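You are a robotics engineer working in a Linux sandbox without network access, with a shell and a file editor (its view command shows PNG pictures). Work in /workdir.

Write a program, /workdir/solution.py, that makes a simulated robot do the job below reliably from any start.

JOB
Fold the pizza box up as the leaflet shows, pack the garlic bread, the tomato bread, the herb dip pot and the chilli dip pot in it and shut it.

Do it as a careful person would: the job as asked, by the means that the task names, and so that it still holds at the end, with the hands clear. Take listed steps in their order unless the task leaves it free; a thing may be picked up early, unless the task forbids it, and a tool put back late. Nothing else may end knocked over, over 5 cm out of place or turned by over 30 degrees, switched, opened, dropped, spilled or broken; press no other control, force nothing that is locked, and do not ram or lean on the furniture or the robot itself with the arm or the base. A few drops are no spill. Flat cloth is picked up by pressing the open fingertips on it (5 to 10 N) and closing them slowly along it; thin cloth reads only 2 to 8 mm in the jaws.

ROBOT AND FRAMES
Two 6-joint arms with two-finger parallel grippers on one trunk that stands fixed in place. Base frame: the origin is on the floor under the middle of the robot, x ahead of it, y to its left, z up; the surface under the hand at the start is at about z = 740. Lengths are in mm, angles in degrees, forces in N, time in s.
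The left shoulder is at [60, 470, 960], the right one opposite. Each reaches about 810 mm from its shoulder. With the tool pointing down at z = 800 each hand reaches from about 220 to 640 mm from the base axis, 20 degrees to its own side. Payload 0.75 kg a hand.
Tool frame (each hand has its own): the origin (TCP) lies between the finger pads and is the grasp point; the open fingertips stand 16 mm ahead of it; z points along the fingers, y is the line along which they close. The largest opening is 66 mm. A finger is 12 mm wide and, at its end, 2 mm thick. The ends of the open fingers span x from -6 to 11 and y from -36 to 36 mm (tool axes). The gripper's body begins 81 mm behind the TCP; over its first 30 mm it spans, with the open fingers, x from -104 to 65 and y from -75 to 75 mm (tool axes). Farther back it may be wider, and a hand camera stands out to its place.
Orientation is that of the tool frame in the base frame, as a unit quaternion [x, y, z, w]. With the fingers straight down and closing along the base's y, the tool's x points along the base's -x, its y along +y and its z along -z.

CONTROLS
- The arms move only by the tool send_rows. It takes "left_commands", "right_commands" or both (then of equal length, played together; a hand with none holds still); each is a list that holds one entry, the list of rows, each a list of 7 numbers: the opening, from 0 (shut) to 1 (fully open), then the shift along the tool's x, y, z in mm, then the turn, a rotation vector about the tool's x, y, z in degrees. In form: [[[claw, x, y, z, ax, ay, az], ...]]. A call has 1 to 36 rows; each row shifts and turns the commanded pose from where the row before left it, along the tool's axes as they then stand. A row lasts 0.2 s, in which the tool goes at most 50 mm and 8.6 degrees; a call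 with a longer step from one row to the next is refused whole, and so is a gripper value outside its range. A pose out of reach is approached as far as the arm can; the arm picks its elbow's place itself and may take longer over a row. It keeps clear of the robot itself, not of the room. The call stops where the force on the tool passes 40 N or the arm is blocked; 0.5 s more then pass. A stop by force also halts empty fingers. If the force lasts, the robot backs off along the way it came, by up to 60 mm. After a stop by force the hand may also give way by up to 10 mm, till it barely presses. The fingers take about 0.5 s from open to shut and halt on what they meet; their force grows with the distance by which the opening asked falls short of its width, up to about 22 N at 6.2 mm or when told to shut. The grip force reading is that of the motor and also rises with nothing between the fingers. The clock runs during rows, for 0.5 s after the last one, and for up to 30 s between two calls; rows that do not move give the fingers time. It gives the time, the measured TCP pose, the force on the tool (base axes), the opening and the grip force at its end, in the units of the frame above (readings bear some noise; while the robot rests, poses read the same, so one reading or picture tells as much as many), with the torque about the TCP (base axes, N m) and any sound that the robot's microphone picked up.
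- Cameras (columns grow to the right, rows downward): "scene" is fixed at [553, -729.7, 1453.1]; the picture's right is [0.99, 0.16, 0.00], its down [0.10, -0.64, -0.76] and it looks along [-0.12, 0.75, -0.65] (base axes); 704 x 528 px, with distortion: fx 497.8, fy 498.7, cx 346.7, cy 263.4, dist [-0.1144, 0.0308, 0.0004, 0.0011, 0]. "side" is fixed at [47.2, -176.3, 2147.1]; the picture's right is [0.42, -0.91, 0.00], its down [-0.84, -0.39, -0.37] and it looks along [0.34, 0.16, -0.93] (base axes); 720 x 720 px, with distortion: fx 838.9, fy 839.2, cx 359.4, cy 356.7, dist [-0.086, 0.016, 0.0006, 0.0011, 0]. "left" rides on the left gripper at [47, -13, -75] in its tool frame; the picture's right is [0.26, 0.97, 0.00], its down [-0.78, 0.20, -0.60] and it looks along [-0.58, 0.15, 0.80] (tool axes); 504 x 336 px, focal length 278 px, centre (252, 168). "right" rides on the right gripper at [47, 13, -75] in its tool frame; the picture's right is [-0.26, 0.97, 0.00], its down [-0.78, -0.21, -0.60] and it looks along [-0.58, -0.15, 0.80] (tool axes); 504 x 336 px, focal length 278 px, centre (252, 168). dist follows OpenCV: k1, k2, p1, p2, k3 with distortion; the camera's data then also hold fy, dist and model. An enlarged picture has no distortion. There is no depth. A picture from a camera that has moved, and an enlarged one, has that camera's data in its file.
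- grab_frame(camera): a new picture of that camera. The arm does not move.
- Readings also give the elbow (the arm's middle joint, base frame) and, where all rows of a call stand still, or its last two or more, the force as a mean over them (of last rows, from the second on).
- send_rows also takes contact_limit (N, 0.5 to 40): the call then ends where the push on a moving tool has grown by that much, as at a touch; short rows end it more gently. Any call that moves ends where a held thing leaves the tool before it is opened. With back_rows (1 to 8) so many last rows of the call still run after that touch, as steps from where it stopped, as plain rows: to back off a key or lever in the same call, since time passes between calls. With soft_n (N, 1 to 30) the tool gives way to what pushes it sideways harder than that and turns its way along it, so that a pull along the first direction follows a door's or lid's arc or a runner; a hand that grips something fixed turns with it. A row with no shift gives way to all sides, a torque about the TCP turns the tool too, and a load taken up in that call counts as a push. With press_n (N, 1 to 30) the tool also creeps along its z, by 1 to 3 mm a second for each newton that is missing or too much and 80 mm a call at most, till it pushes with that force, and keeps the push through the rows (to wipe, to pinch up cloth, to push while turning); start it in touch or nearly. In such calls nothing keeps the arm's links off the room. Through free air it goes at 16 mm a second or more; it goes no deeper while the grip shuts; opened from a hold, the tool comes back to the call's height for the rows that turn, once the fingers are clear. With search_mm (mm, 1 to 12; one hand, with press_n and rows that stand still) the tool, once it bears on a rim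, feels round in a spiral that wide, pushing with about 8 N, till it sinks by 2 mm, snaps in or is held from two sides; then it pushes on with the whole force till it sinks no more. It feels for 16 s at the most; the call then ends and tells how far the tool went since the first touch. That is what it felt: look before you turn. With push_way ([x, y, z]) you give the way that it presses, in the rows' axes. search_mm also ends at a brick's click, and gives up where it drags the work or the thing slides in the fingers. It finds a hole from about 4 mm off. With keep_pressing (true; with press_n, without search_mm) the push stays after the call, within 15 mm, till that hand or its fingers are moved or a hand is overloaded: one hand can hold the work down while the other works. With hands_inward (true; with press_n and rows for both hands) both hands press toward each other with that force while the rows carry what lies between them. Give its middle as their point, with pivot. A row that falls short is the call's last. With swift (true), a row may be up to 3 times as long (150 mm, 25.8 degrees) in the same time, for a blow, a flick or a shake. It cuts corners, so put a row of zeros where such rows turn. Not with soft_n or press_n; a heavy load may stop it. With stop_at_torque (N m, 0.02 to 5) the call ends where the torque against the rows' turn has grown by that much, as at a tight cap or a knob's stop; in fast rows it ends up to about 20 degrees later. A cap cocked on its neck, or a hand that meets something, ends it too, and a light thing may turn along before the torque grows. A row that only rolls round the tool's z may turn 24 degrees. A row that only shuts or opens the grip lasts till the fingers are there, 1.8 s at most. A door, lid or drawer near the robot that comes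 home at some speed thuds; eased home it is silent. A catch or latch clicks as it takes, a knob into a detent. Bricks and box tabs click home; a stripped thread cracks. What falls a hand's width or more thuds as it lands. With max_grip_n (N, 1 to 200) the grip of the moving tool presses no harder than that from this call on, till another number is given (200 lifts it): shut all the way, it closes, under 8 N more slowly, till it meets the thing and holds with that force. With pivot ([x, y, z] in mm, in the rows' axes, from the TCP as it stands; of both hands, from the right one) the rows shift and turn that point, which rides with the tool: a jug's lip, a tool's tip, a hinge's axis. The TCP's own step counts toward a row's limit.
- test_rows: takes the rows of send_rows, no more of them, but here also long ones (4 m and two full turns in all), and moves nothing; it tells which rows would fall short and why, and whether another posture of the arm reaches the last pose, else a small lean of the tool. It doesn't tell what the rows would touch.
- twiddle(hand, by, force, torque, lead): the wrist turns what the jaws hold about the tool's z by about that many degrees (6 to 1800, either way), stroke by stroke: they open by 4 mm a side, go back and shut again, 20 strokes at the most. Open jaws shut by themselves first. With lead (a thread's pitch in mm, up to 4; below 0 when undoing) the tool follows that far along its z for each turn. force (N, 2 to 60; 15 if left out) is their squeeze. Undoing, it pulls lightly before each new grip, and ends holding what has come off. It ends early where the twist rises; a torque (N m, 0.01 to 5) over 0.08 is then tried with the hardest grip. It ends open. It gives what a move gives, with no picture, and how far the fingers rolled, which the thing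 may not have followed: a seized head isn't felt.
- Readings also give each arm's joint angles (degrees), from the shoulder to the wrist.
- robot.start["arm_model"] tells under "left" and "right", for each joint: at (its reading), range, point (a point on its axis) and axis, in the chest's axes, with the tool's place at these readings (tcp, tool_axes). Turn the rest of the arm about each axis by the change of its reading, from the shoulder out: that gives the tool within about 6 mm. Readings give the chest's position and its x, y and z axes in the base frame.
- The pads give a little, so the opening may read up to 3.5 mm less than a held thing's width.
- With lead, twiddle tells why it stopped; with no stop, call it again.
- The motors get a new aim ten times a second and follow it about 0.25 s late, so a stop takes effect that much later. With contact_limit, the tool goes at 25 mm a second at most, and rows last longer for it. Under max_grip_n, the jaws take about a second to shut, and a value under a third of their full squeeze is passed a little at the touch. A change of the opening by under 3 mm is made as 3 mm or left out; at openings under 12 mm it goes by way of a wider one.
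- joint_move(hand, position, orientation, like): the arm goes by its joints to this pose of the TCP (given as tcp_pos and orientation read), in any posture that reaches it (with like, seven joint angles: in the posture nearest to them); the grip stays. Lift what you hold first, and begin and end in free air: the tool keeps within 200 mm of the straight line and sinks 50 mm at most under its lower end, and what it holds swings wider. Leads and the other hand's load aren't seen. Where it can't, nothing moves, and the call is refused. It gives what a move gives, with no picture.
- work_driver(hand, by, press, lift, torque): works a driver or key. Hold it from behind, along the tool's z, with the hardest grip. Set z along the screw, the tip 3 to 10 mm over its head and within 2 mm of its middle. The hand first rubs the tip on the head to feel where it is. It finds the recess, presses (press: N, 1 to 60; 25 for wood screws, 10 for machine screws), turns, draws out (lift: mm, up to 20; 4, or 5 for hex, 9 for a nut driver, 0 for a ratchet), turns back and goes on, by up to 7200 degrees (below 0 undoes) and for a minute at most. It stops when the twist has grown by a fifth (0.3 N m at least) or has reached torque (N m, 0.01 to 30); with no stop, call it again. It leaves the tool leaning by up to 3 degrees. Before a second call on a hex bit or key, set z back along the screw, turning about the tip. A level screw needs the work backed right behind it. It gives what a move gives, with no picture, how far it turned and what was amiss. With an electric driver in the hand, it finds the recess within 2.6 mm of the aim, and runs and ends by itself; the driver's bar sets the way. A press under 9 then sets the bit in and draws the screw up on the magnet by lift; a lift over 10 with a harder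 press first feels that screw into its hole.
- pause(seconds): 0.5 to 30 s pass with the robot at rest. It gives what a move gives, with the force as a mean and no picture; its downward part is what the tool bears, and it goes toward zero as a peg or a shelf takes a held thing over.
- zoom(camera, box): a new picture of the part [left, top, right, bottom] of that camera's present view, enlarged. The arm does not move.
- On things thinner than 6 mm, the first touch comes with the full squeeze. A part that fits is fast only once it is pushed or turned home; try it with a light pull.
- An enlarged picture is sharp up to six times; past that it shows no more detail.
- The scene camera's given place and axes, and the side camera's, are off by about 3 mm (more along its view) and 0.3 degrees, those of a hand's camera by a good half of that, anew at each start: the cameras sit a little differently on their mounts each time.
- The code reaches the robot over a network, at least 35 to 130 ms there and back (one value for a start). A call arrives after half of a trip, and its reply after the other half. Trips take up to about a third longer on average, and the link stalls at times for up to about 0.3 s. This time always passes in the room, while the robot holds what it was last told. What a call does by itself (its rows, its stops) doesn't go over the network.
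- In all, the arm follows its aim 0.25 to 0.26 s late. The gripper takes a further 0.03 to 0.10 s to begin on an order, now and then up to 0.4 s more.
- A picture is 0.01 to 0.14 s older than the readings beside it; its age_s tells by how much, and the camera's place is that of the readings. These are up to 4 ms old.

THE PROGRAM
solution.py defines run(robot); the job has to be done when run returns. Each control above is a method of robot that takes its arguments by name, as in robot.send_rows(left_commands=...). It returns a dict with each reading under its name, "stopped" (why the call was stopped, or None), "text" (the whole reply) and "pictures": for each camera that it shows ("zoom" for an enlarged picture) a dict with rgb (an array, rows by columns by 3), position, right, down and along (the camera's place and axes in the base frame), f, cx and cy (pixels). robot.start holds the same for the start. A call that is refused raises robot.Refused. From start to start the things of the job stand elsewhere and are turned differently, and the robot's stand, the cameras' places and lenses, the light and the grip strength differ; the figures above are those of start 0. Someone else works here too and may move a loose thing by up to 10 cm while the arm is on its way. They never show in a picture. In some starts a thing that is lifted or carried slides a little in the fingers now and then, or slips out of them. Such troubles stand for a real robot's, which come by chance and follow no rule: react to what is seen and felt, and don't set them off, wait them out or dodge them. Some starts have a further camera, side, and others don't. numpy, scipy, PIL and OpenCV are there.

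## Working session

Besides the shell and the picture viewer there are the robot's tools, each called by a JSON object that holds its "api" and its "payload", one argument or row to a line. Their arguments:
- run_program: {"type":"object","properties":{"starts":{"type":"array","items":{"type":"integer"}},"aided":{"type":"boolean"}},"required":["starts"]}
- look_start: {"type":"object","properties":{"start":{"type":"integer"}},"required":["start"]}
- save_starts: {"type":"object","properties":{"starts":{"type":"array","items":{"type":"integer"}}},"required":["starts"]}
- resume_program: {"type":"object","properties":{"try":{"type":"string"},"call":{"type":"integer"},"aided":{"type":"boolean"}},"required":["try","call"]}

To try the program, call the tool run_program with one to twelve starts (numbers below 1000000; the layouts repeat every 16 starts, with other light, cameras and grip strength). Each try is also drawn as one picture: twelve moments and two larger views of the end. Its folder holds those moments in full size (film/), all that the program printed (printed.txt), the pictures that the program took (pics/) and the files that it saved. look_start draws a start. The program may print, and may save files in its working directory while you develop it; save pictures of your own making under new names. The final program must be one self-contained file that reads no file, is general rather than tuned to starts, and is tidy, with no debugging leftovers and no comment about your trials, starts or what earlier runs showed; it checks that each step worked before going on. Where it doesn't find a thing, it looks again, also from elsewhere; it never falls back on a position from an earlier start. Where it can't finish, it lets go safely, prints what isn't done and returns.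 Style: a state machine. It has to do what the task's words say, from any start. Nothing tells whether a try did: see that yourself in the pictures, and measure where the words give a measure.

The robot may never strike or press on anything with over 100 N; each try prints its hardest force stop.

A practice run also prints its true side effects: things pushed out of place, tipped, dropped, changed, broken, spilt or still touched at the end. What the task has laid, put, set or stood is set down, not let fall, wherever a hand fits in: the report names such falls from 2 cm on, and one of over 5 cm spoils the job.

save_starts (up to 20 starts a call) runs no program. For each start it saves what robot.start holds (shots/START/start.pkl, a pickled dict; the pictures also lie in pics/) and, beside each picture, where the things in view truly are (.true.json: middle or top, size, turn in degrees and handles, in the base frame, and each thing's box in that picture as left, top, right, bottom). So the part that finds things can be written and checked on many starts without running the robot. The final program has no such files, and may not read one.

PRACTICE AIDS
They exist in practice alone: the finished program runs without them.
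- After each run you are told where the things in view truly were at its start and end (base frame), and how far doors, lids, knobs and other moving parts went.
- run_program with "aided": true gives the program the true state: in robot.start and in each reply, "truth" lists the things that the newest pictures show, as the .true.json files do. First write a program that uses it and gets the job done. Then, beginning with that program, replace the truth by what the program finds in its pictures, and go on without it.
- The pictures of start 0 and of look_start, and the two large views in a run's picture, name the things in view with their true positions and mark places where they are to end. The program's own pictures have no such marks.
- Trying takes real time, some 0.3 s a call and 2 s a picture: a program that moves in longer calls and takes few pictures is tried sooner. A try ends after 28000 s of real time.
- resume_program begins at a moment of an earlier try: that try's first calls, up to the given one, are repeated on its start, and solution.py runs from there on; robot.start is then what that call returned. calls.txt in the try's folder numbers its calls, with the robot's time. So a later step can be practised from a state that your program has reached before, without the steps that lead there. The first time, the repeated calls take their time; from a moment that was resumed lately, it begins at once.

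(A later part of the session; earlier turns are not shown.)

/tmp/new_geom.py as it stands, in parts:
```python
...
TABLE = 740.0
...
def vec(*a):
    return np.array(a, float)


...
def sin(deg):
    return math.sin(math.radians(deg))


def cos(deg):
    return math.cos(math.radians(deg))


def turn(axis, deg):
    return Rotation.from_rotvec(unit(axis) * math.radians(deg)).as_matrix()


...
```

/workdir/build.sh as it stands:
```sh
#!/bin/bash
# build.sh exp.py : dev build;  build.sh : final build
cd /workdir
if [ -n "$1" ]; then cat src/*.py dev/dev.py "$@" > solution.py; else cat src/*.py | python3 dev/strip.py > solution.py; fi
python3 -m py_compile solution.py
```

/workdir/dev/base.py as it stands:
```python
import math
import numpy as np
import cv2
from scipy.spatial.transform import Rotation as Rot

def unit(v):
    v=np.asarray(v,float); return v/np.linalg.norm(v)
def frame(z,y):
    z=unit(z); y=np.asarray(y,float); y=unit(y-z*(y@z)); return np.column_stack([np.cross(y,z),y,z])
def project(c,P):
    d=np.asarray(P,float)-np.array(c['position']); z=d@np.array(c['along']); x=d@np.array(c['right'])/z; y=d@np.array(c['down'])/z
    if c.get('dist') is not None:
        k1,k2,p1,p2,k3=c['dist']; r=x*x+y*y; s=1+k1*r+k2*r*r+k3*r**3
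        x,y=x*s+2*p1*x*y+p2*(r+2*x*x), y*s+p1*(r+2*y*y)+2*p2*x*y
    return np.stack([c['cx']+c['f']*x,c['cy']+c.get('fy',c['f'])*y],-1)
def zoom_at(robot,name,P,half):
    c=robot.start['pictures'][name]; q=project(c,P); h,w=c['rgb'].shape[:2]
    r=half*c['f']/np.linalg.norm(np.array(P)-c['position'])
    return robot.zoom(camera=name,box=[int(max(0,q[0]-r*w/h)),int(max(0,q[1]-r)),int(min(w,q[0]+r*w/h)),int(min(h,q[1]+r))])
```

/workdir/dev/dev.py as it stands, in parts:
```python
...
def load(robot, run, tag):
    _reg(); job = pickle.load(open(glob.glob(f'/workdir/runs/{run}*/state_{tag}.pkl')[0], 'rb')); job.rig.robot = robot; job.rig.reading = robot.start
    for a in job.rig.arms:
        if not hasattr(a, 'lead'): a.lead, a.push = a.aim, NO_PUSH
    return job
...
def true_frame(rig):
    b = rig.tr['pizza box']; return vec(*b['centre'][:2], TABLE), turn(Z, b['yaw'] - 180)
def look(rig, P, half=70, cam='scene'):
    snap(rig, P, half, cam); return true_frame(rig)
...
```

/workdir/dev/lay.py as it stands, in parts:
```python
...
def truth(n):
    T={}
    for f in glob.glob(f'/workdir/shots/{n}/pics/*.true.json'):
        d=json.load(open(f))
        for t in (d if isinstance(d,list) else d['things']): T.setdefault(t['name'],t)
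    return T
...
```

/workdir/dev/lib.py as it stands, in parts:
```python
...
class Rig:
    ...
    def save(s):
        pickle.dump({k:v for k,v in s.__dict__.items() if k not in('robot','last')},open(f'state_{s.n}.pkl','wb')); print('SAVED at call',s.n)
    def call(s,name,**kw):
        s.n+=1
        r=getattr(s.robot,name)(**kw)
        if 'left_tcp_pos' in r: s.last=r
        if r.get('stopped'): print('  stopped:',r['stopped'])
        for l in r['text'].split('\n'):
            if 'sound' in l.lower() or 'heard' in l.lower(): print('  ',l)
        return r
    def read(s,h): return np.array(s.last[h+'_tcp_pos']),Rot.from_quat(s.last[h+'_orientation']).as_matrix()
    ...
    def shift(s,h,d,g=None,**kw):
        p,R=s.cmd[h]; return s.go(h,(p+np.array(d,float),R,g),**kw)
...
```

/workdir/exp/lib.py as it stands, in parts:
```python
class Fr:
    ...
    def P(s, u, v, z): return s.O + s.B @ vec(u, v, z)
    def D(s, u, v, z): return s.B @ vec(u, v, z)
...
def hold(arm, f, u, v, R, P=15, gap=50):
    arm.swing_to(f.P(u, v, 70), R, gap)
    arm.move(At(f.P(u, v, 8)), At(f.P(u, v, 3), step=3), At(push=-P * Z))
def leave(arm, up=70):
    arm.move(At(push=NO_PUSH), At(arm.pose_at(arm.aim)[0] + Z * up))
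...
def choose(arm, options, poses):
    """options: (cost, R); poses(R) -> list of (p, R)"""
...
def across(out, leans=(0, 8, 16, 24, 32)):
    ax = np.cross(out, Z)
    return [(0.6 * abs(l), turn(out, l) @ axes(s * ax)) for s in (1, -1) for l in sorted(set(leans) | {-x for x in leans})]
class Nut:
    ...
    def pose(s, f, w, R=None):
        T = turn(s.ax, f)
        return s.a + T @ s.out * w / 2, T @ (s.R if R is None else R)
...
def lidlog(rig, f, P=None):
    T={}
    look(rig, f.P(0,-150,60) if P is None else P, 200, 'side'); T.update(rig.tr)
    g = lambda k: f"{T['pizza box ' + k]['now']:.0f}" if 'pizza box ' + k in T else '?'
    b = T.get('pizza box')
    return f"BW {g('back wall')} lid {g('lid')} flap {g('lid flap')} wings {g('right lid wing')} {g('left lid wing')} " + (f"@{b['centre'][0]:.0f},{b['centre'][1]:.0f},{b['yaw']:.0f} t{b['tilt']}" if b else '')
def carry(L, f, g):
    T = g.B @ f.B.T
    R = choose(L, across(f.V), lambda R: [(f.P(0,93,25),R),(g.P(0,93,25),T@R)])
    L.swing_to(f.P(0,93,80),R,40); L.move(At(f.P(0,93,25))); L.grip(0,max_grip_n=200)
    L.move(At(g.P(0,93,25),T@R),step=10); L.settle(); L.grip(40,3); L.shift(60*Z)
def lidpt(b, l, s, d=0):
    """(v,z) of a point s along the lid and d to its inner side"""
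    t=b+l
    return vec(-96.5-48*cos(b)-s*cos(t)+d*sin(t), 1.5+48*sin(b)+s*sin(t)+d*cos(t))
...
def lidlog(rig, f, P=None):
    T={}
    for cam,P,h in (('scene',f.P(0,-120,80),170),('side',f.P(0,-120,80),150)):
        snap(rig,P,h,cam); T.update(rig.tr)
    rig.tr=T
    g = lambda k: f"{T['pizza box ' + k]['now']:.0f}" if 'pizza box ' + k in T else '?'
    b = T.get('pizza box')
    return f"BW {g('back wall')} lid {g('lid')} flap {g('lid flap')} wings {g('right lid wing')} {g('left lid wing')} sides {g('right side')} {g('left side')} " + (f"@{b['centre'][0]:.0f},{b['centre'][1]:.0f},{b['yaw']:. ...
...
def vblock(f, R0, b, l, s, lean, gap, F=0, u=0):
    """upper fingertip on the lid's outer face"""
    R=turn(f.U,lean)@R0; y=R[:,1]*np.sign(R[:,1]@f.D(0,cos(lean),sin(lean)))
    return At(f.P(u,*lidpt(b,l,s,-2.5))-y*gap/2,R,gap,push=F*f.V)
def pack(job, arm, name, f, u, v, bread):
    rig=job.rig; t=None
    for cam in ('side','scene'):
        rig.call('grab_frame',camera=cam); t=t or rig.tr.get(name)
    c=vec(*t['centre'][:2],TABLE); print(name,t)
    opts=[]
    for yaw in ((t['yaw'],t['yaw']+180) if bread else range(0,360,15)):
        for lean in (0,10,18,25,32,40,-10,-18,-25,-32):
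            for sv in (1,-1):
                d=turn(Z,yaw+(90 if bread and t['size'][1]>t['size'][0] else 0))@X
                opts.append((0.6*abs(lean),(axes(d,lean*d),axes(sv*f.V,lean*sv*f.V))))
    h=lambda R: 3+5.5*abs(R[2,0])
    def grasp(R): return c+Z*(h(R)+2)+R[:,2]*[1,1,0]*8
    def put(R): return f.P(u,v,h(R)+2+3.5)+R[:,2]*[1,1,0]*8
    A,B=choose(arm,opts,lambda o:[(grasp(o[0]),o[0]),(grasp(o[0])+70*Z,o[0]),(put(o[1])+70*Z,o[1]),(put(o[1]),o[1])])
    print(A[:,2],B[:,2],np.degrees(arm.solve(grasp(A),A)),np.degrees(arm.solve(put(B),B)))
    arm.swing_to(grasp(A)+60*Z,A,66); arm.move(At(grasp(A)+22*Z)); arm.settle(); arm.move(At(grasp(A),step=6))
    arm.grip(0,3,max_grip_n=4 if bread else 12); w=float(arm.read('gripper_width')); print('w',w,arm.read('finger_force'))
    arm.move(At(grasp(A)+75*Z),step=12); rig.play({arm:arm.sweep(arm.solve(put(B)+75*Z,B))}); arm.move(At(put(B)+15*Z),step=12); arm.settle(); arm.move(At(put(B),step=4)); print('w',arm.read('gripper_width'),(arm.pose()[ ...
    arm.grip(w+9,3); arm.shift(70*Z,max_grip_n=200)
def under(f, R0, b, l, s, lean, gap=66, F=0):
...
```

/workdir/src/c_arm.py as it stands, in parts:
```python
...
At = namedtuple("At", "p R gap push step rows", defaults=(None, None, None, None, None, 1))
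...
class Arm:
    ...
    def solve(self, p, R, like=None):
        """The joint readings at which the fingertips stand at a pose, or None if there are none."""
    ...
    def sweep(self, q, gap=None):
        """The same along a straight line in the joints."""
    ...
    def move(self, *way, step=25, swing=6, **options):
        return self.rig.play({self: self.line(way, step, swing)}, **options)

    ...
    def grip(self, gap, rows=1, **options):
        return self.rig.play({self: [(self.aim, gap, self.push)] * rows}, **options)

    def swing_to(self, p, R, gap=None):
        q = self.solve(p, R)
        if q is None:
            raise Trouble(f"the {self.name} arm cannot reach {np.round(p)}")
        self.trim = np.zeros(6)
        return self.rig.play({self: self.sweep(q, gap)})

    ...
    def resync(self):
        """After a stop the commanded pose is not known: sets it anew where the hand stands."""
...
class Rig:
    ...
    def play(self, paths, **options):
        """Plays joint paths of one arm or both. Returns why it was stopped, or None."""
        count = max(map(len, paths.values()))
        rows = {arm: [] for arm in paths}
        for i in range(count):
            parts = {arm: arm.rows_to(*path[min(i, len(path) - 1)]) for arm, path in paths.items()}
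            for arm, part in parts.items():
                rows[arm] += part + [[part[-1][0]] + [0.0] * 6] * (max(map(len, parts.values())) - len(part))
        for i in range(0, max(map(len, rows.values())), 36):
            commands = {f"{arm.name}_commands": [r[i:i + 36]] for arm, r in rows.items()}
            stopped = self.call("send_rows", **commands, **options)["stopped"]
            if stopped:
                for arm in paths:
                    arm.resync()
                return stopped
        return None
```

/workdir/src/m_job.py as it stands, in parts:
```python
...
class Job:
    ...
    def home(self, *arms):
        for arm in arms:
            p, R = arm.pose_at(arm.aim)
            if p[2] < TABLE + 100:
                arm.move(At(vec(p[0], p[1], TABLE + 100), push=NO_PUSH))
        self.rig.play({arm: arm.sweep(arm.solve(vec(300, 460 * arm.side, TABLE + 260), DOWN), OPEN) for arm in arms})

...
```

{"api": "resume_program", "payload": {
  "try": "052_start0",
  "call": 707,
  "aided": true
}}

```text
start 0: the program ran to its end; ended at 1387 s after 56 calls; force stops 0; side effects: pizza front is still touched; pizza inner is still touched; pizza flap is still touched; picture: runs/054_start0/film.png
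truly, at the start (base frame, mm): pizza box middle [421.0, 93.0, 741.0], turned 170.0 degrees; garlic bread middle [545.0, 350.0, 750.0], turned -57.0 degrees; pizza box inside top [421.0, 91.0, 743.0], turned 170.0 degrees; tomato bread middle [670.0, 433.0, 750.0], turned -63.0 degrees; herb dip pot middle [491.0, -306.0, 751.0], turned -114.0 degrees; chilli dip pot middle [623.0, -308.0, 751.0], turned -76.0 degrees; pizza box right front ear middle [328.0, 233.0, 741.0], turned to -0.0 degrees (shut 90.0, open 0.0); pizza box front wall middle [441.0, 212.0, 741.0], turned to -0.0 degrees (shut 90.0, open 0.0); pizza box wall top middle [446.0, 239.0, 741.0], turned to -0.0 degrees (shut 90.0, open 0.0); pizza box inner wall middle [450.0, 265.0, 741.0], turned to 0.0 degrees (shut 90.0, open 0.0); pizza box right side middle [307.0, 112.0, 741.0], turned to 0.0 degrees (shut 90.0, open 0.0); pizza box lid middle [382.0, -140.0, 741.0], turned to 0.0 degrees (shut 90.0, open 0.0); pizza box right lid wing middle [277.0, -126.0, 741.0], turned to 0.0 degrees (shut 90.0, open 0.0); pizza box back wall middle [401.0, -26.0, 741.0], turned to -0.0 degrees (shut 90.0, open 0.0); pizza box right back ear middle [287.0, -7.0, 741.0], turned to 0.0 degrees (shut 90.0, open 0.0); pizza box lid flap middle [364.0, -250.0, 741.0], turned to 0.0 degrees (shut 90.0, open 0.0)
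truly, at the end (base frame, mm): pizza box middle [425.0, 188.0, 741.0], turned -173.0 degrees; garlic bread middle [446.0, 228.0, 753.0], turned 9.0 degrees; pizza box inside top [425.0, 187.0, 743.0], turned -173.0 degrees; tomato bread middle [386.0, 216.0, 753.0], turned 7.0 degrees; herb dip pot middle [463.0, 151.0, 754.0], turned 167.0 degrees; chilli dip pot middle [398.0, 142.0, 754.0], turned -12.0 degrees; pizza box wall top middle [413.0, 280.0, 790.0], turned to 75.6 degrees (shut 90.0, open 0.0); pizza box inner wall middle [413.0, 278.0, 767.0], turned to 104.7 degrees (shut 90.0, open 0.0); pizza box front wall middle [412.0, 284.0, 766.0], turned to 90.5 degrees (shut 90.0, open 0.0); pizza box lid middle [449.0, 3.0, 818.0], turned to -68.3 degrees (shut 90.0, open 0.0); pizza box lid flap middle [458.0, -66.0, 857.0], turned to 131.1 degrees (shut 90.0, open 0.0); pizza box left lid wing middle [531.0, 17.0, 837.0], turned to 102.8 degrees (shut 90.0, open 0.0); pizza box right lid wing middle [366.0, -5.0, 837.0], turned to 102.7 degrees (shut 90.0, open 0.0); pizza box back wall middle [437.0, 91.0, 766.0], turned to 86.6 degrees (shut 90.0, open 0.0); pizza box right side middle [333.0, 176.0, 766.0], turned to 88.6 degrees (shut 90.0, open 0.0); pizza box left side middle [516.0, 200.0, 766.0], turned to 88.6 degrees (shut 90.0, open 0.0)
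truly, parts that move: pizza box right front ear turns from 90 (shut) to 0 (open) degrees: -0 at the start, -0 to 90 on the way, 90 at the end; pizza box front wall turns from 90 (shut) to 0 (open) degrees: -0 at the start, -0 to 90.5 on the way, 90.5 at the end; pizza box wall top turns from 90 (shut) to 0 (open) degrees: -0 at the start, -0 to 75.8 on the way, 75.6 at the end; pizza box inner wall turns from 90 (shut) to 0 (open) degrees: 0 at the start, 0 to 104.7 on the way, 104.7 at the end; pizza box right side turns from 90 (shut) to 0 (open) degrees: 0 at the start, 0 to 88.7 on the way, 88.6 at the end; pizza box lid turns from 90 (shut) to 0 (open) degrees: 0 at the start, -70.7 to 12.2 on the way, -68.3 at the end; pizza box right lid wing turns from 90 (shut) to 0 (open) degrees: 0 at the start, 0 to 102.7 on the way, 102.7 at the end; pizza box back wall turns from 90 (shut) to 0 (open) degrees: -0 at the start, -0 to 91.6 on the way, 86.6 at the end
w 2.2
[ 49.2  51.9  69.7 -15.7  82.6  52.9] BW ~0 lid -0 flap 120 wings 103 103 ears ? ? @400,147,180 t0
(16, 2, 82) BW ~10 lid 7 flap 63 wings 103 103 ears ? ? @400,147,180 t1
(32, 3, 92) BW ~24 lid 11 flap 55 wings 103 103 ears ? ? @399,145,180 t5
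(48, 4, 102) BW ~39 lid 12 flap 48 wings 103 103 ears ? ? @400,145,180 t7
open BW ~10 lid -1 flap 60 wings 103 103 ears ? ? @399,147,180 t0
under BW ~12 lid -1 flap 60 wings 103 103 ears ? ? @399,147,180 t0
(25, 3, 153, 60) [ 0.6 -2.4 -1.5] BW ~23 lid 4 flap 60 wings 103 103 ears ? ? @399,147,180 t0
(38, 8, 153, 60) [ 1.4 -4.5 -2.3] BW ~35 lid 10 flap 60 wings 103 103 ears ? ? @399,147,180 t1
(50, 14, 150, 60) [ 2.3 -5.5 -2.5] BW ~50 lid 12 flap 60 wings 103 103 ears ? ? @399,147,180 t0
shut BW 91 lid -50 flap 86 wings 103 103 ears ? ? @408,163,-178 t0
(55, 22, 90, 72, 66, 0) [ 8.4 -6.2  4.5] BW 90 lid -64 flap 110 wings 103 103 ears ? ? @406,161,-179 t0
(66, 20, 70, 72, 66, 1) [ 29.5 -23.4   7.4] BW 91 lid -68 flap 133 wings 103 103 ears ? ? @413,171,-177 t0
(78, 20, 60, 72, 66, 3) [ 49.6 -37.7   9. ] BW 92 lid -71 flap 143 wings 103 103 ears ? ? @420,182,-175 t0
  STOP 1384.8 stopped in row 3 (right hand): the arm was blocked; the commanded pose is now the measured one
(90, 20, 57, 72, 66, 6) [ 69.  -59.   11.5] BW 87 lid -69 flap 131 wings 103 103 ears ? ? @425,188,-173 t0
SAVED up call 763 t 1386.9
```

```bash
cd /workdir; cat > exp/e34.py <<'E'
def run(robot):
    job=load(robot,'050','over'); rig=job.rig; L,Rt=job.left,job.right
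    job.home(Rt)
    f=Fr(*look(rig,job.origin,150,'side')); log=lambda: lidlog(rig,f)
    g=Fr(vec(400,105,TABLE),turn(Z,0)); carry(L,f,g); print(log()); f=Fr(*true_frame(rig))
    p=f.P(0,-40,3.5)
    hold(L,f,0,-40,choose(L,[(c,turn(f.U,-30)@R) for c,R in across(f.V,(0,8))],lambda R:[(p,R),(p+70*Z,R)]),P=20,gap=0)
    def at(b,l,ps,R,r=16,T=0): return At(f.P(0,*(lidpt(b,l,183)+r*vec(-cos(ps),sin(ps)))),turn(f.U,90-ps)@R,push=T*f.D(0,-cos(b+l),sin(b+l)))
    R0=choose(Rt,across(f.V,(0,8)),lambda R:[at(*x,R)[:2] for x in ((0,0,50),(0,0,128))])
    s=at(0,0,55,R0); Rt.swing_to(s.p-50*s.R[:,2],s.R,30); Rt.move(s); Rt.grip(0,max_grip_n=200)
    Rt.move(*[at(0,0,ps,R0)._replace(push=-4*Z) for ps in np.linspace(55,128,8)[1:]]); print(np.degrees(Rt.aim),log()); rig.call('pause',seconds=8)
    Rt.move(at(0,0,100,R0),at(0,0,75,R0)); Rt.grip(30,3); Rt.shift(50*Z); print('flap',log())
    def at(b,l,R,lean,T=0): return At(f.P(-83,*lidpt(b,l,130,20)),turn(f.U,-lean)@turn(f.V,8)@R,push=T*f.D(0,-cos(b+l),sin(b+l)))
    plan=[(0,0,-25,0),(20,3,-15,3),(40,6,-6,7),(62,9,2,9)]
    R=choose(Rt,across(f.U,(0,)),lambda R:[at(b,l,R,lean)[:2] for b,l,lean,T in plan])
    s=at(0,0,R,-25); Rt.swing_to(s.p-60*s.R[:,2],s.R,30); Rt.move(s); Rt.grip(0,max_grip_n=200)
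    for b,l,lean,T in plan[1:]:
        Rt.move(at(b,l,R,lean,T),step=10)
    print(log()); rig.call('pause',seconds=8)
    Rt.move(at(45,4,R,-3),at(28,1,R,-10),step=10); Rt.grip(30,3); Rt.shift(60*Z); print('off',log())
    leave(L); job.home(L,Rt); print(log()); f=Fr(*true_frame(rig))
    save(job,'half')
    pack(job,L,'garlic bread',f,33,31,True); job.home(L); pack(job,L,'tomato bread',f,-33,31,True); job.home(L)
    pack(job,Rt,'herb dip pot',f,33,-45,False,150); job.home(Rt); pack(job,Rt,'chilli dip pot',f,-33,-45,False,150); job.home(Rt)
    look(rig,f.P(0,0,0),130,'side'); print([(k,t['centre'],t.get('tilt')) for k,t in rig.tr.items() if 'pizza' not in k]); print(log())
    save(job,'packed')
    f=Fr(*true_frame(rig))
    R=choose(L,across(f.V,(0,)),lambda R:[(f.P(0,93,27),R),(f.P(0,100,80),turn(f.U,-65)@R)])
    L.swing_to(f.P(0,93,80),R,28); L.move(At(f.P(0,93,27))); L.grip(0,max_grip_n=200); L.move(At(push=-6*Z))
    plan=[(15,0,165,66,0,0),(28,4,165,68,0,0),(45,10,150,70,0,0),(58,15,115,72,20,0),(68,17,80,72,50,1),(78,18,60,72,66,3),(90,18,57,72,66,5)]
    R0=choose(Rt,across(f.V,(0,)),lambda R:[vblock(f,R,*x)[:2] for x in plan])
    s=vblock(f,R0,*plan[0]); Rt.swing_to(s.p+f.D(0,-60,70),turn(f.U,55)@R0,0); Rt.move(At(s.p+f.D(0,-50,8),s.R))
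    for x in plan:
        s=vblock(f,R0,*x); stop=Rt.move(s,step=8); print(x,(Rt.pose()[0]-s.p)@f.B,log())
        if stop: break
    job.R0,job.RL,job.f=R0,R,f; save(job,'up')
E
python3 - <<'E'
s=open('/workdir/exp/lib.py').read()
s=s.replace("def pack(job, arm, name, f, u, v, bread):","def pack(job, arm, name, f, u, v, bread, high=75):")
s=s.replace("arm.move(At(grasp(A)+75*Z),step=12); rig.play({arm:arm.sweep(arm.solve(put(B)+75*Z,B))})","arm.move(At(grasp(A)+high*Z),step=12); rig.play({arm:arm.sweep(arm.solve(put(B)+high*Z,B))})")
s=s.replace("arm.grip(w+9,3); arm.shift(70*Z,max_grip_n=200)","arm.grip(w+9,3); arm.shift(high*Z,max_grip_n=200)")
s=s.replace("arm.swing_to(grasp(A)+60*Z,A,66)","arm.swing_to(grasp(A)+high*Z,A,66)")
open('/workdir/exp/lib.py','w').write(s)
E
./build.sh exp/lib.py exp/e34.py
```

```text
(no output)
```

{"api": "resume_program", "payload": {
  "try": "050_start0",
  "call": 601,
  "aided": true
}}

```text
start 0: the program ran to its end; ended at 1406 s after 144 calls; force stops 4, the hardest at 57 N; side effects: pump barrel0 is still touched; picture: runs/055_start0/film.png
truly, at the start (base frame, mm): pizza box middle [421.0, 93.0, 741.0], turned 170.0 degrees; garlic bread middle [545.0, 350.0, 750.0], turned -57.0 degrees; pizza box inside top [421.0, 91.0, 743.0], turned 170.0 degrees; tomato bread middle [670.0, 433.0, 750.0], turned -63.0 degrees; herb dip pot middle [491.0, -306.0, 751.0], turned -114.0 degrees; chilli dip pot middle [623.0, -308.0, 751.0], turned -76.0 degrees; pizza box right front ear middle [328.0, 233.0, 741.0], turned to -0.0 degrees (shut 90.0, open 0.0); pizza box front wall middle [441.0, 212.0, 741.0], turned to -0.0 degrees (shut 90.0, open 0.0); pizza box wall top middle [446.0, 239.0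, 741.0], turned to -0.0 degrees (shut 90.0, open 0.0); pizza box inner wall middle [450.0, 265.0, 741.0], turned to 0.0 degrees (shut 90.0, open 0.0); pizza box right side middle [307.0, 112.0, 741.0], turned to 0.0 degrees (shut 90.0, open 0.0); pizza box lid middle [382.0, -140.0, 741.0], turned to 0.0 degrees (shut 90.0, open 0.0); pizza box right lid wing middle [277.0, -126.0, 741.0], turned to 0.0 degrees (shut 90.0, open 0.0); pizza box back wall middle [401.0, -26.0, 741.0], turned to -0.0 degrees (shut 90.0, open 0.0); pizza box right back ear middle [287.0, -7.0, 741.0], turned to 0.0 degrees (shut 90.0, open 0.0); pizza box lid flap middle [364.0, -250.0, 741.0], turned to 0.0 degrees (shut 90.0, open 0.0)
truly, at the end (base frame, mm): pizza box middle [380.0, 97.0, 741.0], turned -174.0 degrees; garlic bread middle [545.0, 350.0, 750.0], turned -57.0 degrees; pizza box inside top [380.0, 95.0, 743.0], turned -174.0 degrees; tomato bread middle [670.0, 433.0, 750.0], turned -63.0 degrees; herb dip pot middle [418.0, 52.0, 754.0], turned 162.0 degrees; chilli dip pot middle [348.0, 46.0, 754.0], turned -9.0 degrees; pizza box wall top middle [370.0, 190.0, 790.0], turned to 77.0 degrees (shut 90.0, open 0.0); pizza box inner wall middle [371.0, 186.0, 767.0], turned to 101.9 degrees (shut 90.0, open 0.0); pizza box front wall middle [370.0, 193.0, 766.0], turned to 89.6 degrees (shut 90.0, open 0.0); pizza box lid flap middle [412.0, -221.0, 848.0], turned to 36.3 degrees (shut 90.0, open 0.0); pizza box right front ear middle [308.0, 183.0, 766.0], turned to 89.6 degrees (shut 90.0, open 0.0); pizza box left side middle [471.0, 106.0, 766.0], turned to 88.6 degrees (shut 90.0, open 0.0); pizza box right side middle [288.0, 87.0, 766.0], turned to 88.6 degrees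 (shut 90.0, open 0.0); pump barrel middle [409.0, -379.0, 795.0], turned -97.0 degrees; pizza box lid middle [403.0, -127.0, 796.0], turned to -1.1 degrees (shut 90.0, open 0.0); pizza box left lid wing middle [485.0, -115.0, 814.0], turned to 102.8 degrees (shut 90.0, open 0.0)
truly, parts that move: pizza box right front ear turns from 90 (shut) to 0 (open) degrees: -0 at the start, -0 to 89.6 on the way, 89.6 at the end; pizza box front wall turns from 90 (shut) to 0 (open) degrees: -0 at the start, -0 to 89.9 on the way, 89.6 at the end; pizza box wall top turns from 90 (shut) to 0 (open) degrees: -0 at the start, -0 to 78.3 on the way, 77 at the end; pizza box inner wall turns from 90 (shut) to 0 (open) degrees: 0 at the start, 0 to 102.1 on the way, 101.9 at the end; pizza box right side turns from 90 (shut) to 0 (open) degrees: 0 at the start, 0 to 88.6 on the way, 88.6 at the end; pizza box lid turns from 90 (shut) to 0 (open) degrees: 0 at the start, -1.1 to 7.9 on the way, -1.1 at the end; pizza box right lid wing turns from 90 (shut) to 0 (open) degrees: 0 at the start, 0 to 102.8 on the way, 98.4 at the end; pizza box back wall turns from 90 (shut) to 0 (open) degrees: -0 at the start, -0.1 to 65 on the way, 23.8 at the end
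at 47 N (the readings are from after the stop); the commanded pose is now the me
[ 47.5  50.6  75.5 -20.   82.9  53.6] BW 0 lid -0 flap 36 wings 103 103 ears 89 86 @401,105,-180 t0
flap BW 0 lid -0 flap 36 wings ? ? ears 89 86 @401,100,-180 t0
BW 64 lid 0 flap 36 wings 93 ? ears 89 87 @400,96,-178 t3
off BW 24 lid ? flap 36 wings 98 ? ears 89 86 @379,101,-174 t0
BW ? lid ? flap 36 wings ? ? ears ? ? @379,101,-174 t0
SAVED half call 651 t 1255.7
garlic bread {'name': 'garlic bread', 'centre': [545.0, 350.0, 750.0], 'size': [48.0, 89.0, 20.0], 'yaw': -57.0, 'tilt': 0, 'foot_top_z': [740.0, 760.0]}
[-0. -0. -1.] [-0. -0. -1.] [-14.4  44.1  81.3   1.2  54.1 -49.9] [ -44.7   41.    86.7    1.2   51.8 -143.2]
w 0.0 0.0
w 0.0 [ 6.2 -6.  20.1]
tomato bread {'name': 'tomato bread', 'centre': [670.0, 433.0, 750.0], 'size': [48.0, 90.0, 20.0], 'yaw': -63.0, 'tilt': 0, 'foot_top_z': [740.0, 760.0]}
[ 0.3  0.1 -1. ] [-0.   0.3 -1. ] [ -7.8  55.2  61.   14.6  49.2 135.4] [-55.5  45.6  79.7  10.1  70.4  21.9]
w 0.0 7.2
w 0.0 [  8.3 -12.6  18.7]
herb dip pot {'name': 'herb dip pot', 'centre': [491.0, -306.0, 751.0], 'size': [53.0, 53.0, 22.0], 'yaw': -114.0, 'tilt': 0, 'foot_top_z': [740.0, 762.0]}
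[-0.3  0.  -1. ] [-0.   0.3 -1. ] [16.6 48.5 73.9  9.8 73.2 11.1] [ 50.9  61.8  46.2  18.8  57.8 125.6]
w 49.6 10.4
w 49.6 [ 2.6 -3.7 -1.4]
chilli dip pot {'name': 'chilli dip pot', 'centre': [623.0, -308.0, 751.0], 'size': [53.0, 53.0, 22.0], 'yaw': -76.0, 'tilt': 0, 'foot_top_z': [740.0, 762.0]}
[ 0.2  0.1 -1. ] [-0.   0.2 -1. ] [ 13.6  52.1  65.    7.4  51.3 158.7] [ 57.8  55.2  58.   11.3  57.  135.3]
w 49.8 10.8
w 49.8 [-1.4 -0.4  1.8]
[('garlic bread', [545.0, 350.0, 750.0], 0), ('tomato bread', [670.0, 433.0, 750.0], 0), ('herb dip pot', [418.0, 56.0, 754.0], 0), ('chilli dip pot', [348.0, 50.0, 754.0], 0), ('pump barrel', [404.0, -383.0, 794.0], 0), ('pump plunger', [405.0, -548.0, 811.0], 0), ('sauce jar', [570.0, -545.0, 780.0], 0)]
BW ? lid ? flap 36 wings ? ? ears ? ? @379,101,-174 t0
SAVED packed call 733 t 1387.1
  STOP 1401.1 stopped in row 3 (right hand): the force on the tool passed its limit at 57 N (the readings are from after the stop); the commanded pose is now the me
  STOP 1403.9 stopped in row 5 (right hand): the force on the tool passed its limit at 48 N (the readings are from after the stop); the commanded pose is now the me
(15, 0, 165, 66, 0, 0) [ 21.5 -52.3  78.4] BW ~24 lid -1 flap 36 wings ? 103 ears ? ? @380,97,-174 t0
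SAVED up call 745 t 1405.9
```

```bash
cd /workdir; head -c 700 runs/055_start0/printed.txt; echo; grep -n -i "stopp" runs/055_start0/calls.txt | tail -5 | cut -c1-200
cat > /tmp/t.py <<'E'
import sys; sys.path.insert(0,'/workdir/dev'); from lay import *
for n in range(16):
    T=truth(n); b=T['pizza box']
    print(n,[int(x) for x in b['centre'][:2]],int(b['yaw'])%360-180,'|',' '.join(f"{k.replace(' ','_')}({t['centre'][0]:.0f},{t['centre'][1]:.0f},{t.get('foot_top_z',[0,0])[1]:.0f})" for k,t in T.items() if not k.startswith('pizza') and 'goal' not in k))
E
python3 /tmp/t.py | sed 's/_dip_pot//g; s/_bread//g'
```

```text
BW 0 lid ? flap ? wings ? ? ears 89 86 @401,106,-180 t0
  STOP 1199.3 stopped in row 11 (right hand): the force on the tool passed its limit at 46 N (the readings are from after the stop); the commanded pose is now the m
  STOP 1201.4 stopped in row 3 (right hand): the force on the tool passed its limit at 47 N (the readings are from after the stop); the commanded pose is now the me
[ 47.5  50.6  75.5 -20.   82.9  53.6] BW 0 lid -0 flap 36 wings 103 103 ears 89 86 @401,105,-180 t0
flap BW 0 lid -0 flap 36 wings ? ? ears 89 86 @401,100,-180 t0
BW 64 lid 0 flap 36 wings 93 ? ears 89 87 @400,96,-178 t3
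off BW 24 lid ? flap 36 wings 98 ? ears 89 86 @379,101,-174 t0
BW ? lid ? flap 36 wings ? ? e
0 [421, 93] -10 | garlic(545,350,760) tomato(670,433,760) herb(491,-306,762) chilli(623,-308,762)
1 [366, 99] -7 | garlic(299,477,760) tomato(551,505,760) herb(448,-315,762) chilli(648,-183,762)
2 [411, 154] -21 | garlic(466,466,760) tomato(671,419,760) herb(401,-296,762) chilli(588,-284,762)
3 [485, 182] 4 | garlic(350,481,760) tomato(637,473,760) herb(395,-296,762) chilli(642,-185,762)
4 [422, 91] -5 | garlic(334,348,760) tomato(469,378,760) herb(525,-312,762) chilli(648,-255,762)
5 [481, 116] 1 | garlic(457,434,760) tomato(592,399,760) herb(540,-309,762) chilli(693,-250,762)
6 [474, 84] -25 | garlic(414,384,760) tomato(621,368,760) herb(651,-157,762) chilli(659,-254,762) pump_plunger(455,-548,878) drip_tray(410,-735,758) pump_barrel(455,-492,845)
7 [488, 145] -9 | garlic(342,406,760) tomato(632,476,760) herb(453,-300,762) chilli(591,-276,762)
8 [446, 170] 4 | garlic(613,402,760) tomato(649,506,760) herb(519,-301,762) chilli(684,-240,762)
9 [387, 186] -5 | garlic(364,472,760) tomato(571,475,760) herb(329,-294,762) chilli(624,-279,762)
10 [397, 153] 5 | garlic(433,509,760) tomato(650,405,760) herb(345,-288,762) chilli(631,-300,762)
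11 [455, 139] -3 | garlic(490,423,760) tomato(626,489,760) herb(522,-303,762) chilli(690,-156,762)
12 [445, 136] 1 | garlic(468,416,760) tomato(679,422,760) herb(532,-312,762) chilli(697,-290,762)
13 [445, 60] -33 | garlic(399,368,760) tomato(520,385,760) herb(445,-292,762) chilli(638,-287,762)
14 [455, 100] -17 | garlic(469,411,760) tomato(616,493,760) herb(501,-279,762) chilli(679,-256,762)
15 [447, 134] 4 | garlic(465,433,760) tomato(642,459,760) herb(453,-312,762) chilli(661,-163,762)
```

```bash
cd /workdir; python3 dev/lay.py > /dev/null; cat runs/055_start0/calls.txt | sed -n 612,618p | cut -c1-220; python3 - <<'E'
import pickle
S=pickle.load(open('/workdir/shots/0/start.pkl','rb')); print(S.keys())
E
```

```text
612 1190.2 s send_rows
613 1191.4 s send_rows
614 1191.5 s zoom
615 1191.6 s zoom
616 1194.0 s send_rows
617 1196.2 s send_rows
618 1199.3 s send_rows
dict_keys(['stopped', 'text', 'time_s', 'left_tcp_pos', 'left_orientation', 'left_contact_force', 'left_wrist_torque', 'left_gripper_width', 'left_finger_force', 'left_joint angles', 'left_elbow', 'right_tcp_pos', 'right_orientation', 'right_contact_force', 'right_wrist_torque', 'right_gripper_width', 'right_finger_force', 'right_joint angles', 'right_elbow', 'chest position', 'chest axes', 'pictures', 'arm_model'])
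```

View /tmp/a.png

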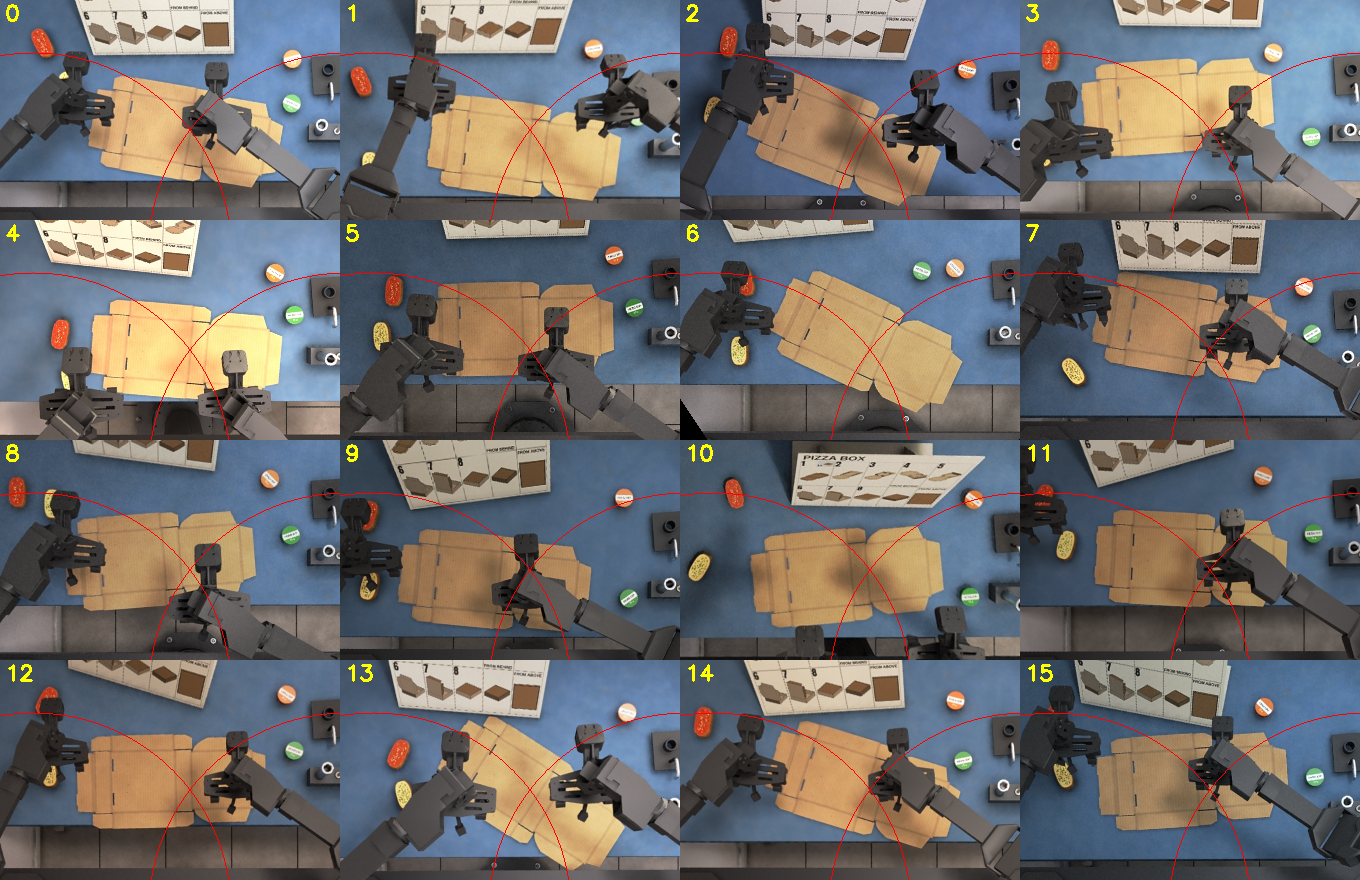

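```bash
cd /workdir; python3 - <<'E'
s=open('src/c_arm.py').read()
s=s.replace("""                for arm in paths:
                    arm.resync()""","""                for arm in self.arms:
                    arm.resync()""")
open('src/c_arm.py','w').write(s)
s=open('exp/e34.py').read()
s=s.replace("s=at(0,0,55,R0); Rt.swing_to(s.p-50*s.R[:,2],s.R,30)","s=at(0,0,62,R0,20); s=s._replace(p=s.p-8*f.V-3*Z); Rt.swing_to(s.p-50*s.R[:,2],s.R,26)")
s=s.replace("at(0,0,ps,R0)._replace(push=-4*Z) for ps in np.linspace(55,128,8)[1:]","at(0,0,ps,R0,22)._replace(push=-4*Z) for ps in np.linspace(62,128,8)")
s=s.replace("at(0,0,100,R0),at(0,0,75,R0)","at(0,0,100,R0,22),at(0,0,75,R0,22)")
s=s.replace("L.grip(0,max_grip_n=200); L.move(At(push=-6*Z))","L.grip(0,max_grip_n=200); g=Fr(vec(400,200,TABLE),f.B); L.move(At(g.P(0,93,27)),step=10); L.move(At(push=-6*Z)); f=g; print(log())")
s=s.replace("Rt.swing_to(s.p+f.D(0,-60,70),turn(f.U,55)@R0,0)","Rt.swing_to(s.p+f.D(0,-60,110),turn(f.U,45)@R0,0); Rt.move(At(s.p+f.D(0,-55,50),turn(f.U,55)@R0))")
open('exp/e34.py','w').write(s)
E
./build.sh exp/lib.py exp/e34.py
```

```text
(no output)
```

{"api": "resume_program", "payload": {
  "try": "050_start0",
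  "call": 601,
  "aided": true
}}

```text
start 0: the program crashed; ended at 1327 s after 101 calls; force stops 2, the hardest at 70 N; side effects: herb dip is still touched; picture: runs/056_start0/film.png
truly, at the start (base frame, mm): pizza box middle [421.0, 93.0, 741.0], turned 170.0 degrees; garlic bread middle [545.0, 350.0, 750.0], turned -57.0 degrees; pizza box inside top [421.0, 91.0, 743.0], turned 170.0 degrees; tomato bread middle [670.0, 433.0, 750.0], turned -63.0 degrees; herb dip pot middle [491.0, -306.0, 751.0], turned -114.0 degrees; chilli dip pot middle [623.0, -308.0, 751.0], turned -76.0 degrees; pizza box right front ear middle [328.0, 233.0, 741.0], turned to -0.0 degrees (shut 90.0, open 0.0); pizza box front wall middle [441.0, 212.0, 741.0], turned to -0.0 degrees (shut 90.0, open 0.0); pizza box wall top middle [446.0, 239.0, 741.0], turned to -0.0 degrees (shut 90.0, open 0.0); pizza box inner wall middle [450.0, 265.0, 741.0], turned to 0.0 degrees (shut 90.0, open 0.0); pizza box right side middle [307.0, 112.0, 741.0], turned to 0.0 degrees (shut 90.0, open 0.0); pizza box lid middle [382.0, -140.0, 741.0], turned to 0.0 degrees (shut 90.0, open 0.0); pizza box right lid wing middle [277.0, -126.0, 741.0], turned to 0.0 degrees (shut 90.0, open 0.0); pizza box back wall middle [401.0, -26.0, 741.0], turned to -0.0 degrees (shut 90.0, open 0.0); pizza box right back ear middle [287.0, -7.0, 741.0], turned to 0.0 degrees (shut 90.0, open 0.0); pizza box lid flap middle [364.0, -250.0, 741.0], turned to 0.0 degrees (shut 90.0, open 0.0)
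truly, at the end (base frame, mm): pizza box middle [374.0, 104.0, 741.0], turned -173.0 degrees; garlic bread middle [396.0, 143.0, 753.0], turned 8.0 degrees; pizza box inside top [374.0, 102.0, 743.0], turned -173.0 degrees; tomato bread middle [334.0, 134.0, 753.0], turned 6.0 degrees; herb dip pot middle [491.0, -308.0, 901.0], turned -114.0 degrees; chilli dip pot middle [623.0, -308.0, 751.0], turned -76.0 degrees; pizza box lid flap middle [410.0, -215.0, 846.0], turned to 37.1 degrees (shut 90.0, open 0.0); pump barrel middle [401.0, -386.0, 795.0], turned -99.0 degrees; pump plunger middle [405.0, -438.0, 811.0], turned -90.0 degrees; pump lid middle [561.0, -416.0, 768.0], turned -86.0 degrees; pizza box left lid wing middle [481.0, -107.0, 813.0], turned to 102.8 degrees (shut 90.0, open 0.0); pump barrel middle [405.0, -492.0, 794.0], turned -90.0 degrees; pizza box lid middle [399.0, -121.0, 795.0], turned to -1.3 degrees (shut 90.0, open 0.0); pizza box right lid wing middle [315.0, -126.0, 813.0], turned to 98.9 degrees (shut 90.0, open 0.0); pump plunger middle [405.0, -548.0, 811.0], turned -90.0 degrees; sauce jar middle [570.0, -545.0, 780.0], turned -93.0 degrees
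truly, parts that move: pizza box right front ear turns from 90 (shut) to 0 (open) degrees: -0 at the start, -0 to 89.6 on the way, 89.6 at the end; pizza box front wall turns from 90 (shut) to 0 (open) degrees: -0 at the start, -0 to 89.8 on the way, 89.6 at the end; pizza box wall top turns from 90 (shut) to 0 (open) degrees: -0 at the start, -0 to 78.3 on the way, 77.1 at the end; pizza box inner wall turns from 90 (shut) to 0 (open) degrees: 0 at the start, 0 to 102.1 on the way, 101.9 at the end; pizza box right side turns from 90 (shut) to 0 (open) degrees: 0 at the start, 0 to 88.6 on the way, 88.6 at the end; pizza box lid turns from 90 (shut) to 0 (open) degrees: 0 at the start, -1.3 to 7.2 on the way, -1.3 at the end; pizza box right lid wing turns from 90 (shut) to 0 (open) degrees: 0 at the start, 0 to 102.8 on the way, 98.9 at the end; pizza box back wall turns from 90 (shut) to 0 (open) degrees: -0 at the start, -0.1 to 63.4 on the way, 23.2 at the end
 STOP 1203.7 stopped in row 3 (right hand): the force on the tool passed its limit at 46 N (the readings are from after the stop); the commanded pose is now the me
[ 16.7  21.6 117.5  53.4  35.8 -25.5] BW 0 lid ? flap 43 wings ? ? ears 89 86 @400,106,-180 t0
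flap BW 0 lid -0 flap 37 wings ? ? ears 89 86 @400,101,-180 t0
BW 63 lid 1 flap 37 wings 93 ? ears 89 87 @390,103,-178 t5
off BW 23 lid ? flap 37 wings 99 ? ears 89 86 @374,104,-173 t0
BW ? lid ? flap 37 wings ? ? ears ? ? @374,104,-173 t0
SAVED half call 653 t 1254.0
garlic bread {'name': 'garlic bread', 'centre': [545.0, 350.0, 750.0], 'size': [48.0, 89.0, 20.0], 'yaw': -57.0, 'tilt': 0, 'foot_top_z': [740.0, 760.0]}
[-0. -0. -1.] [-0. -0. -1.] [-14.4  44.1  81.3   1.2  54.1 -49.9] [ -44.9   40.    88.7    1.2   50.8 -144.4]
w 42.8 1.9
w 42.0 [-0.9  2.3 -2. ]
tomato bread {'name': 'tomato bread', 'centre': [670.0, 433.0, 750.0], 'size': [48.0, 90.0, 20.0], 'yaw': -63.0, 'tilt': 0, 'foot_top_z': [740.0, 760.0]}
[ 0.3  0.1 -1. ] [-0.   0.3 -1. ] [ -7.8  55.2  61.   14.6  49.2 135.4] [-55.7  44.9  81.2   9.8  69.8  20.8]
w 42.3 2.3
w 41.2 [-0.6  2.  -0.4]
herb dip pot {'name': 'herb dip pot', 'centre': [491.0, -306.0, 751.0], 'size': [53.0, 53.0, 22.0], 'yaw': -114.0, 'tilt': 0, 'foot_top_z': [740.0, 762.0]}
[-0.3  0.  -1. ] [-0.   0.3 -1. ] [16.6 48.5 73.9  9.8 73.2 11.1] [ 51.4  62.1  45.5  18.8  58.3 125.1]
w 49.8 10.5
Traceback (most recent call last):
  File "solution.py", line 1075, in run
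    pack(job,Rt,'herb dip pot',f,33,-45,False,150); job.home(Rt); pack(job,Rt,'chilli dip pot',f,-33,-45,False,150); job.home(Rt)
    ~~~~^^^^^^^^^^^^^^^^^^^^^^^^^^^^^^^^^^^^^^^^^^
  File "solution.py", line 1045, in pack
    arm.move(At(grasp(A)+high*Z),step=12); rig.play({arm:arm.sweep(arm.solve(put(B)+high*Z,B))}); arm.move(At(put(B)+15*Z),step=12); arm.settle(); arm.move(At(put(B),step=4)); print('w',arm.read('gripper_width'),(arm.pose()[0]-put(B))@f.B)
                                                         ~~~~~~~~~^^^^^^^^^^^^^^^^^^^^^^^^^^^^
  File "solution.py", line 324, in sweep
    poses = [self.pose_at(self.aim + t * (q - self.aim)) for t in np.linspace(0, 1, 9)]
                                          ~~^~~~~~~~~~
TypeError: unsupported operand type(s) for -: 'NoneType' and 'float'
```

```bash
cd /workdir; python3 - <<'E'
s=open('exp/e34.py').read()
s=s.replace("g=Fr(vec(400,105,TABLE),turn(Z,0)); carry(L,f,g)","g=Fr(vec(400,165,TABLE),turn(Z,0)); carry(L,f,g)")
s=s.replace("plan=[(0,0,-25,0),(20,3,-15,3),(40,6,-6,7),(62,9,2,9)]","plan=[(0,0,-25,0),(20,3,-15,3),(40,6,-8,7),(58,7,-4,9)]")
s=s.replace("    save(job,'half')\n","    save(job,'half'); carry(L,f,Fr(vec(400,105,TABLE),turn(Z,0))); log(); f=Fr(*true_frame(rig)); job.home(L)\n")
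open('exp/e34.py','w').write(s)
s=open('exp/lib.py').read()
s=s.replace("rig.play({arm:arm.sweep(arm.solve(put(B)+high*Z,B))})","rig.play({arm:arm.sweep(arm.solve(put(B)+high*Z-(high-75)*2*f.V,B))}); arm.move(At(put(B)+75*Z))")
s=s.replace("arm.shift(high*Z,max_grip_n=200)","arm.shift(75*Z,max_grip_n=200); arm.move(At(put(B)+high*Z-(high-75)*f.V))")
open('exp/lib.py','w').write(s)
E
./build.sh exp/lib.py exp/e34.py
```

```text
(no output)
```

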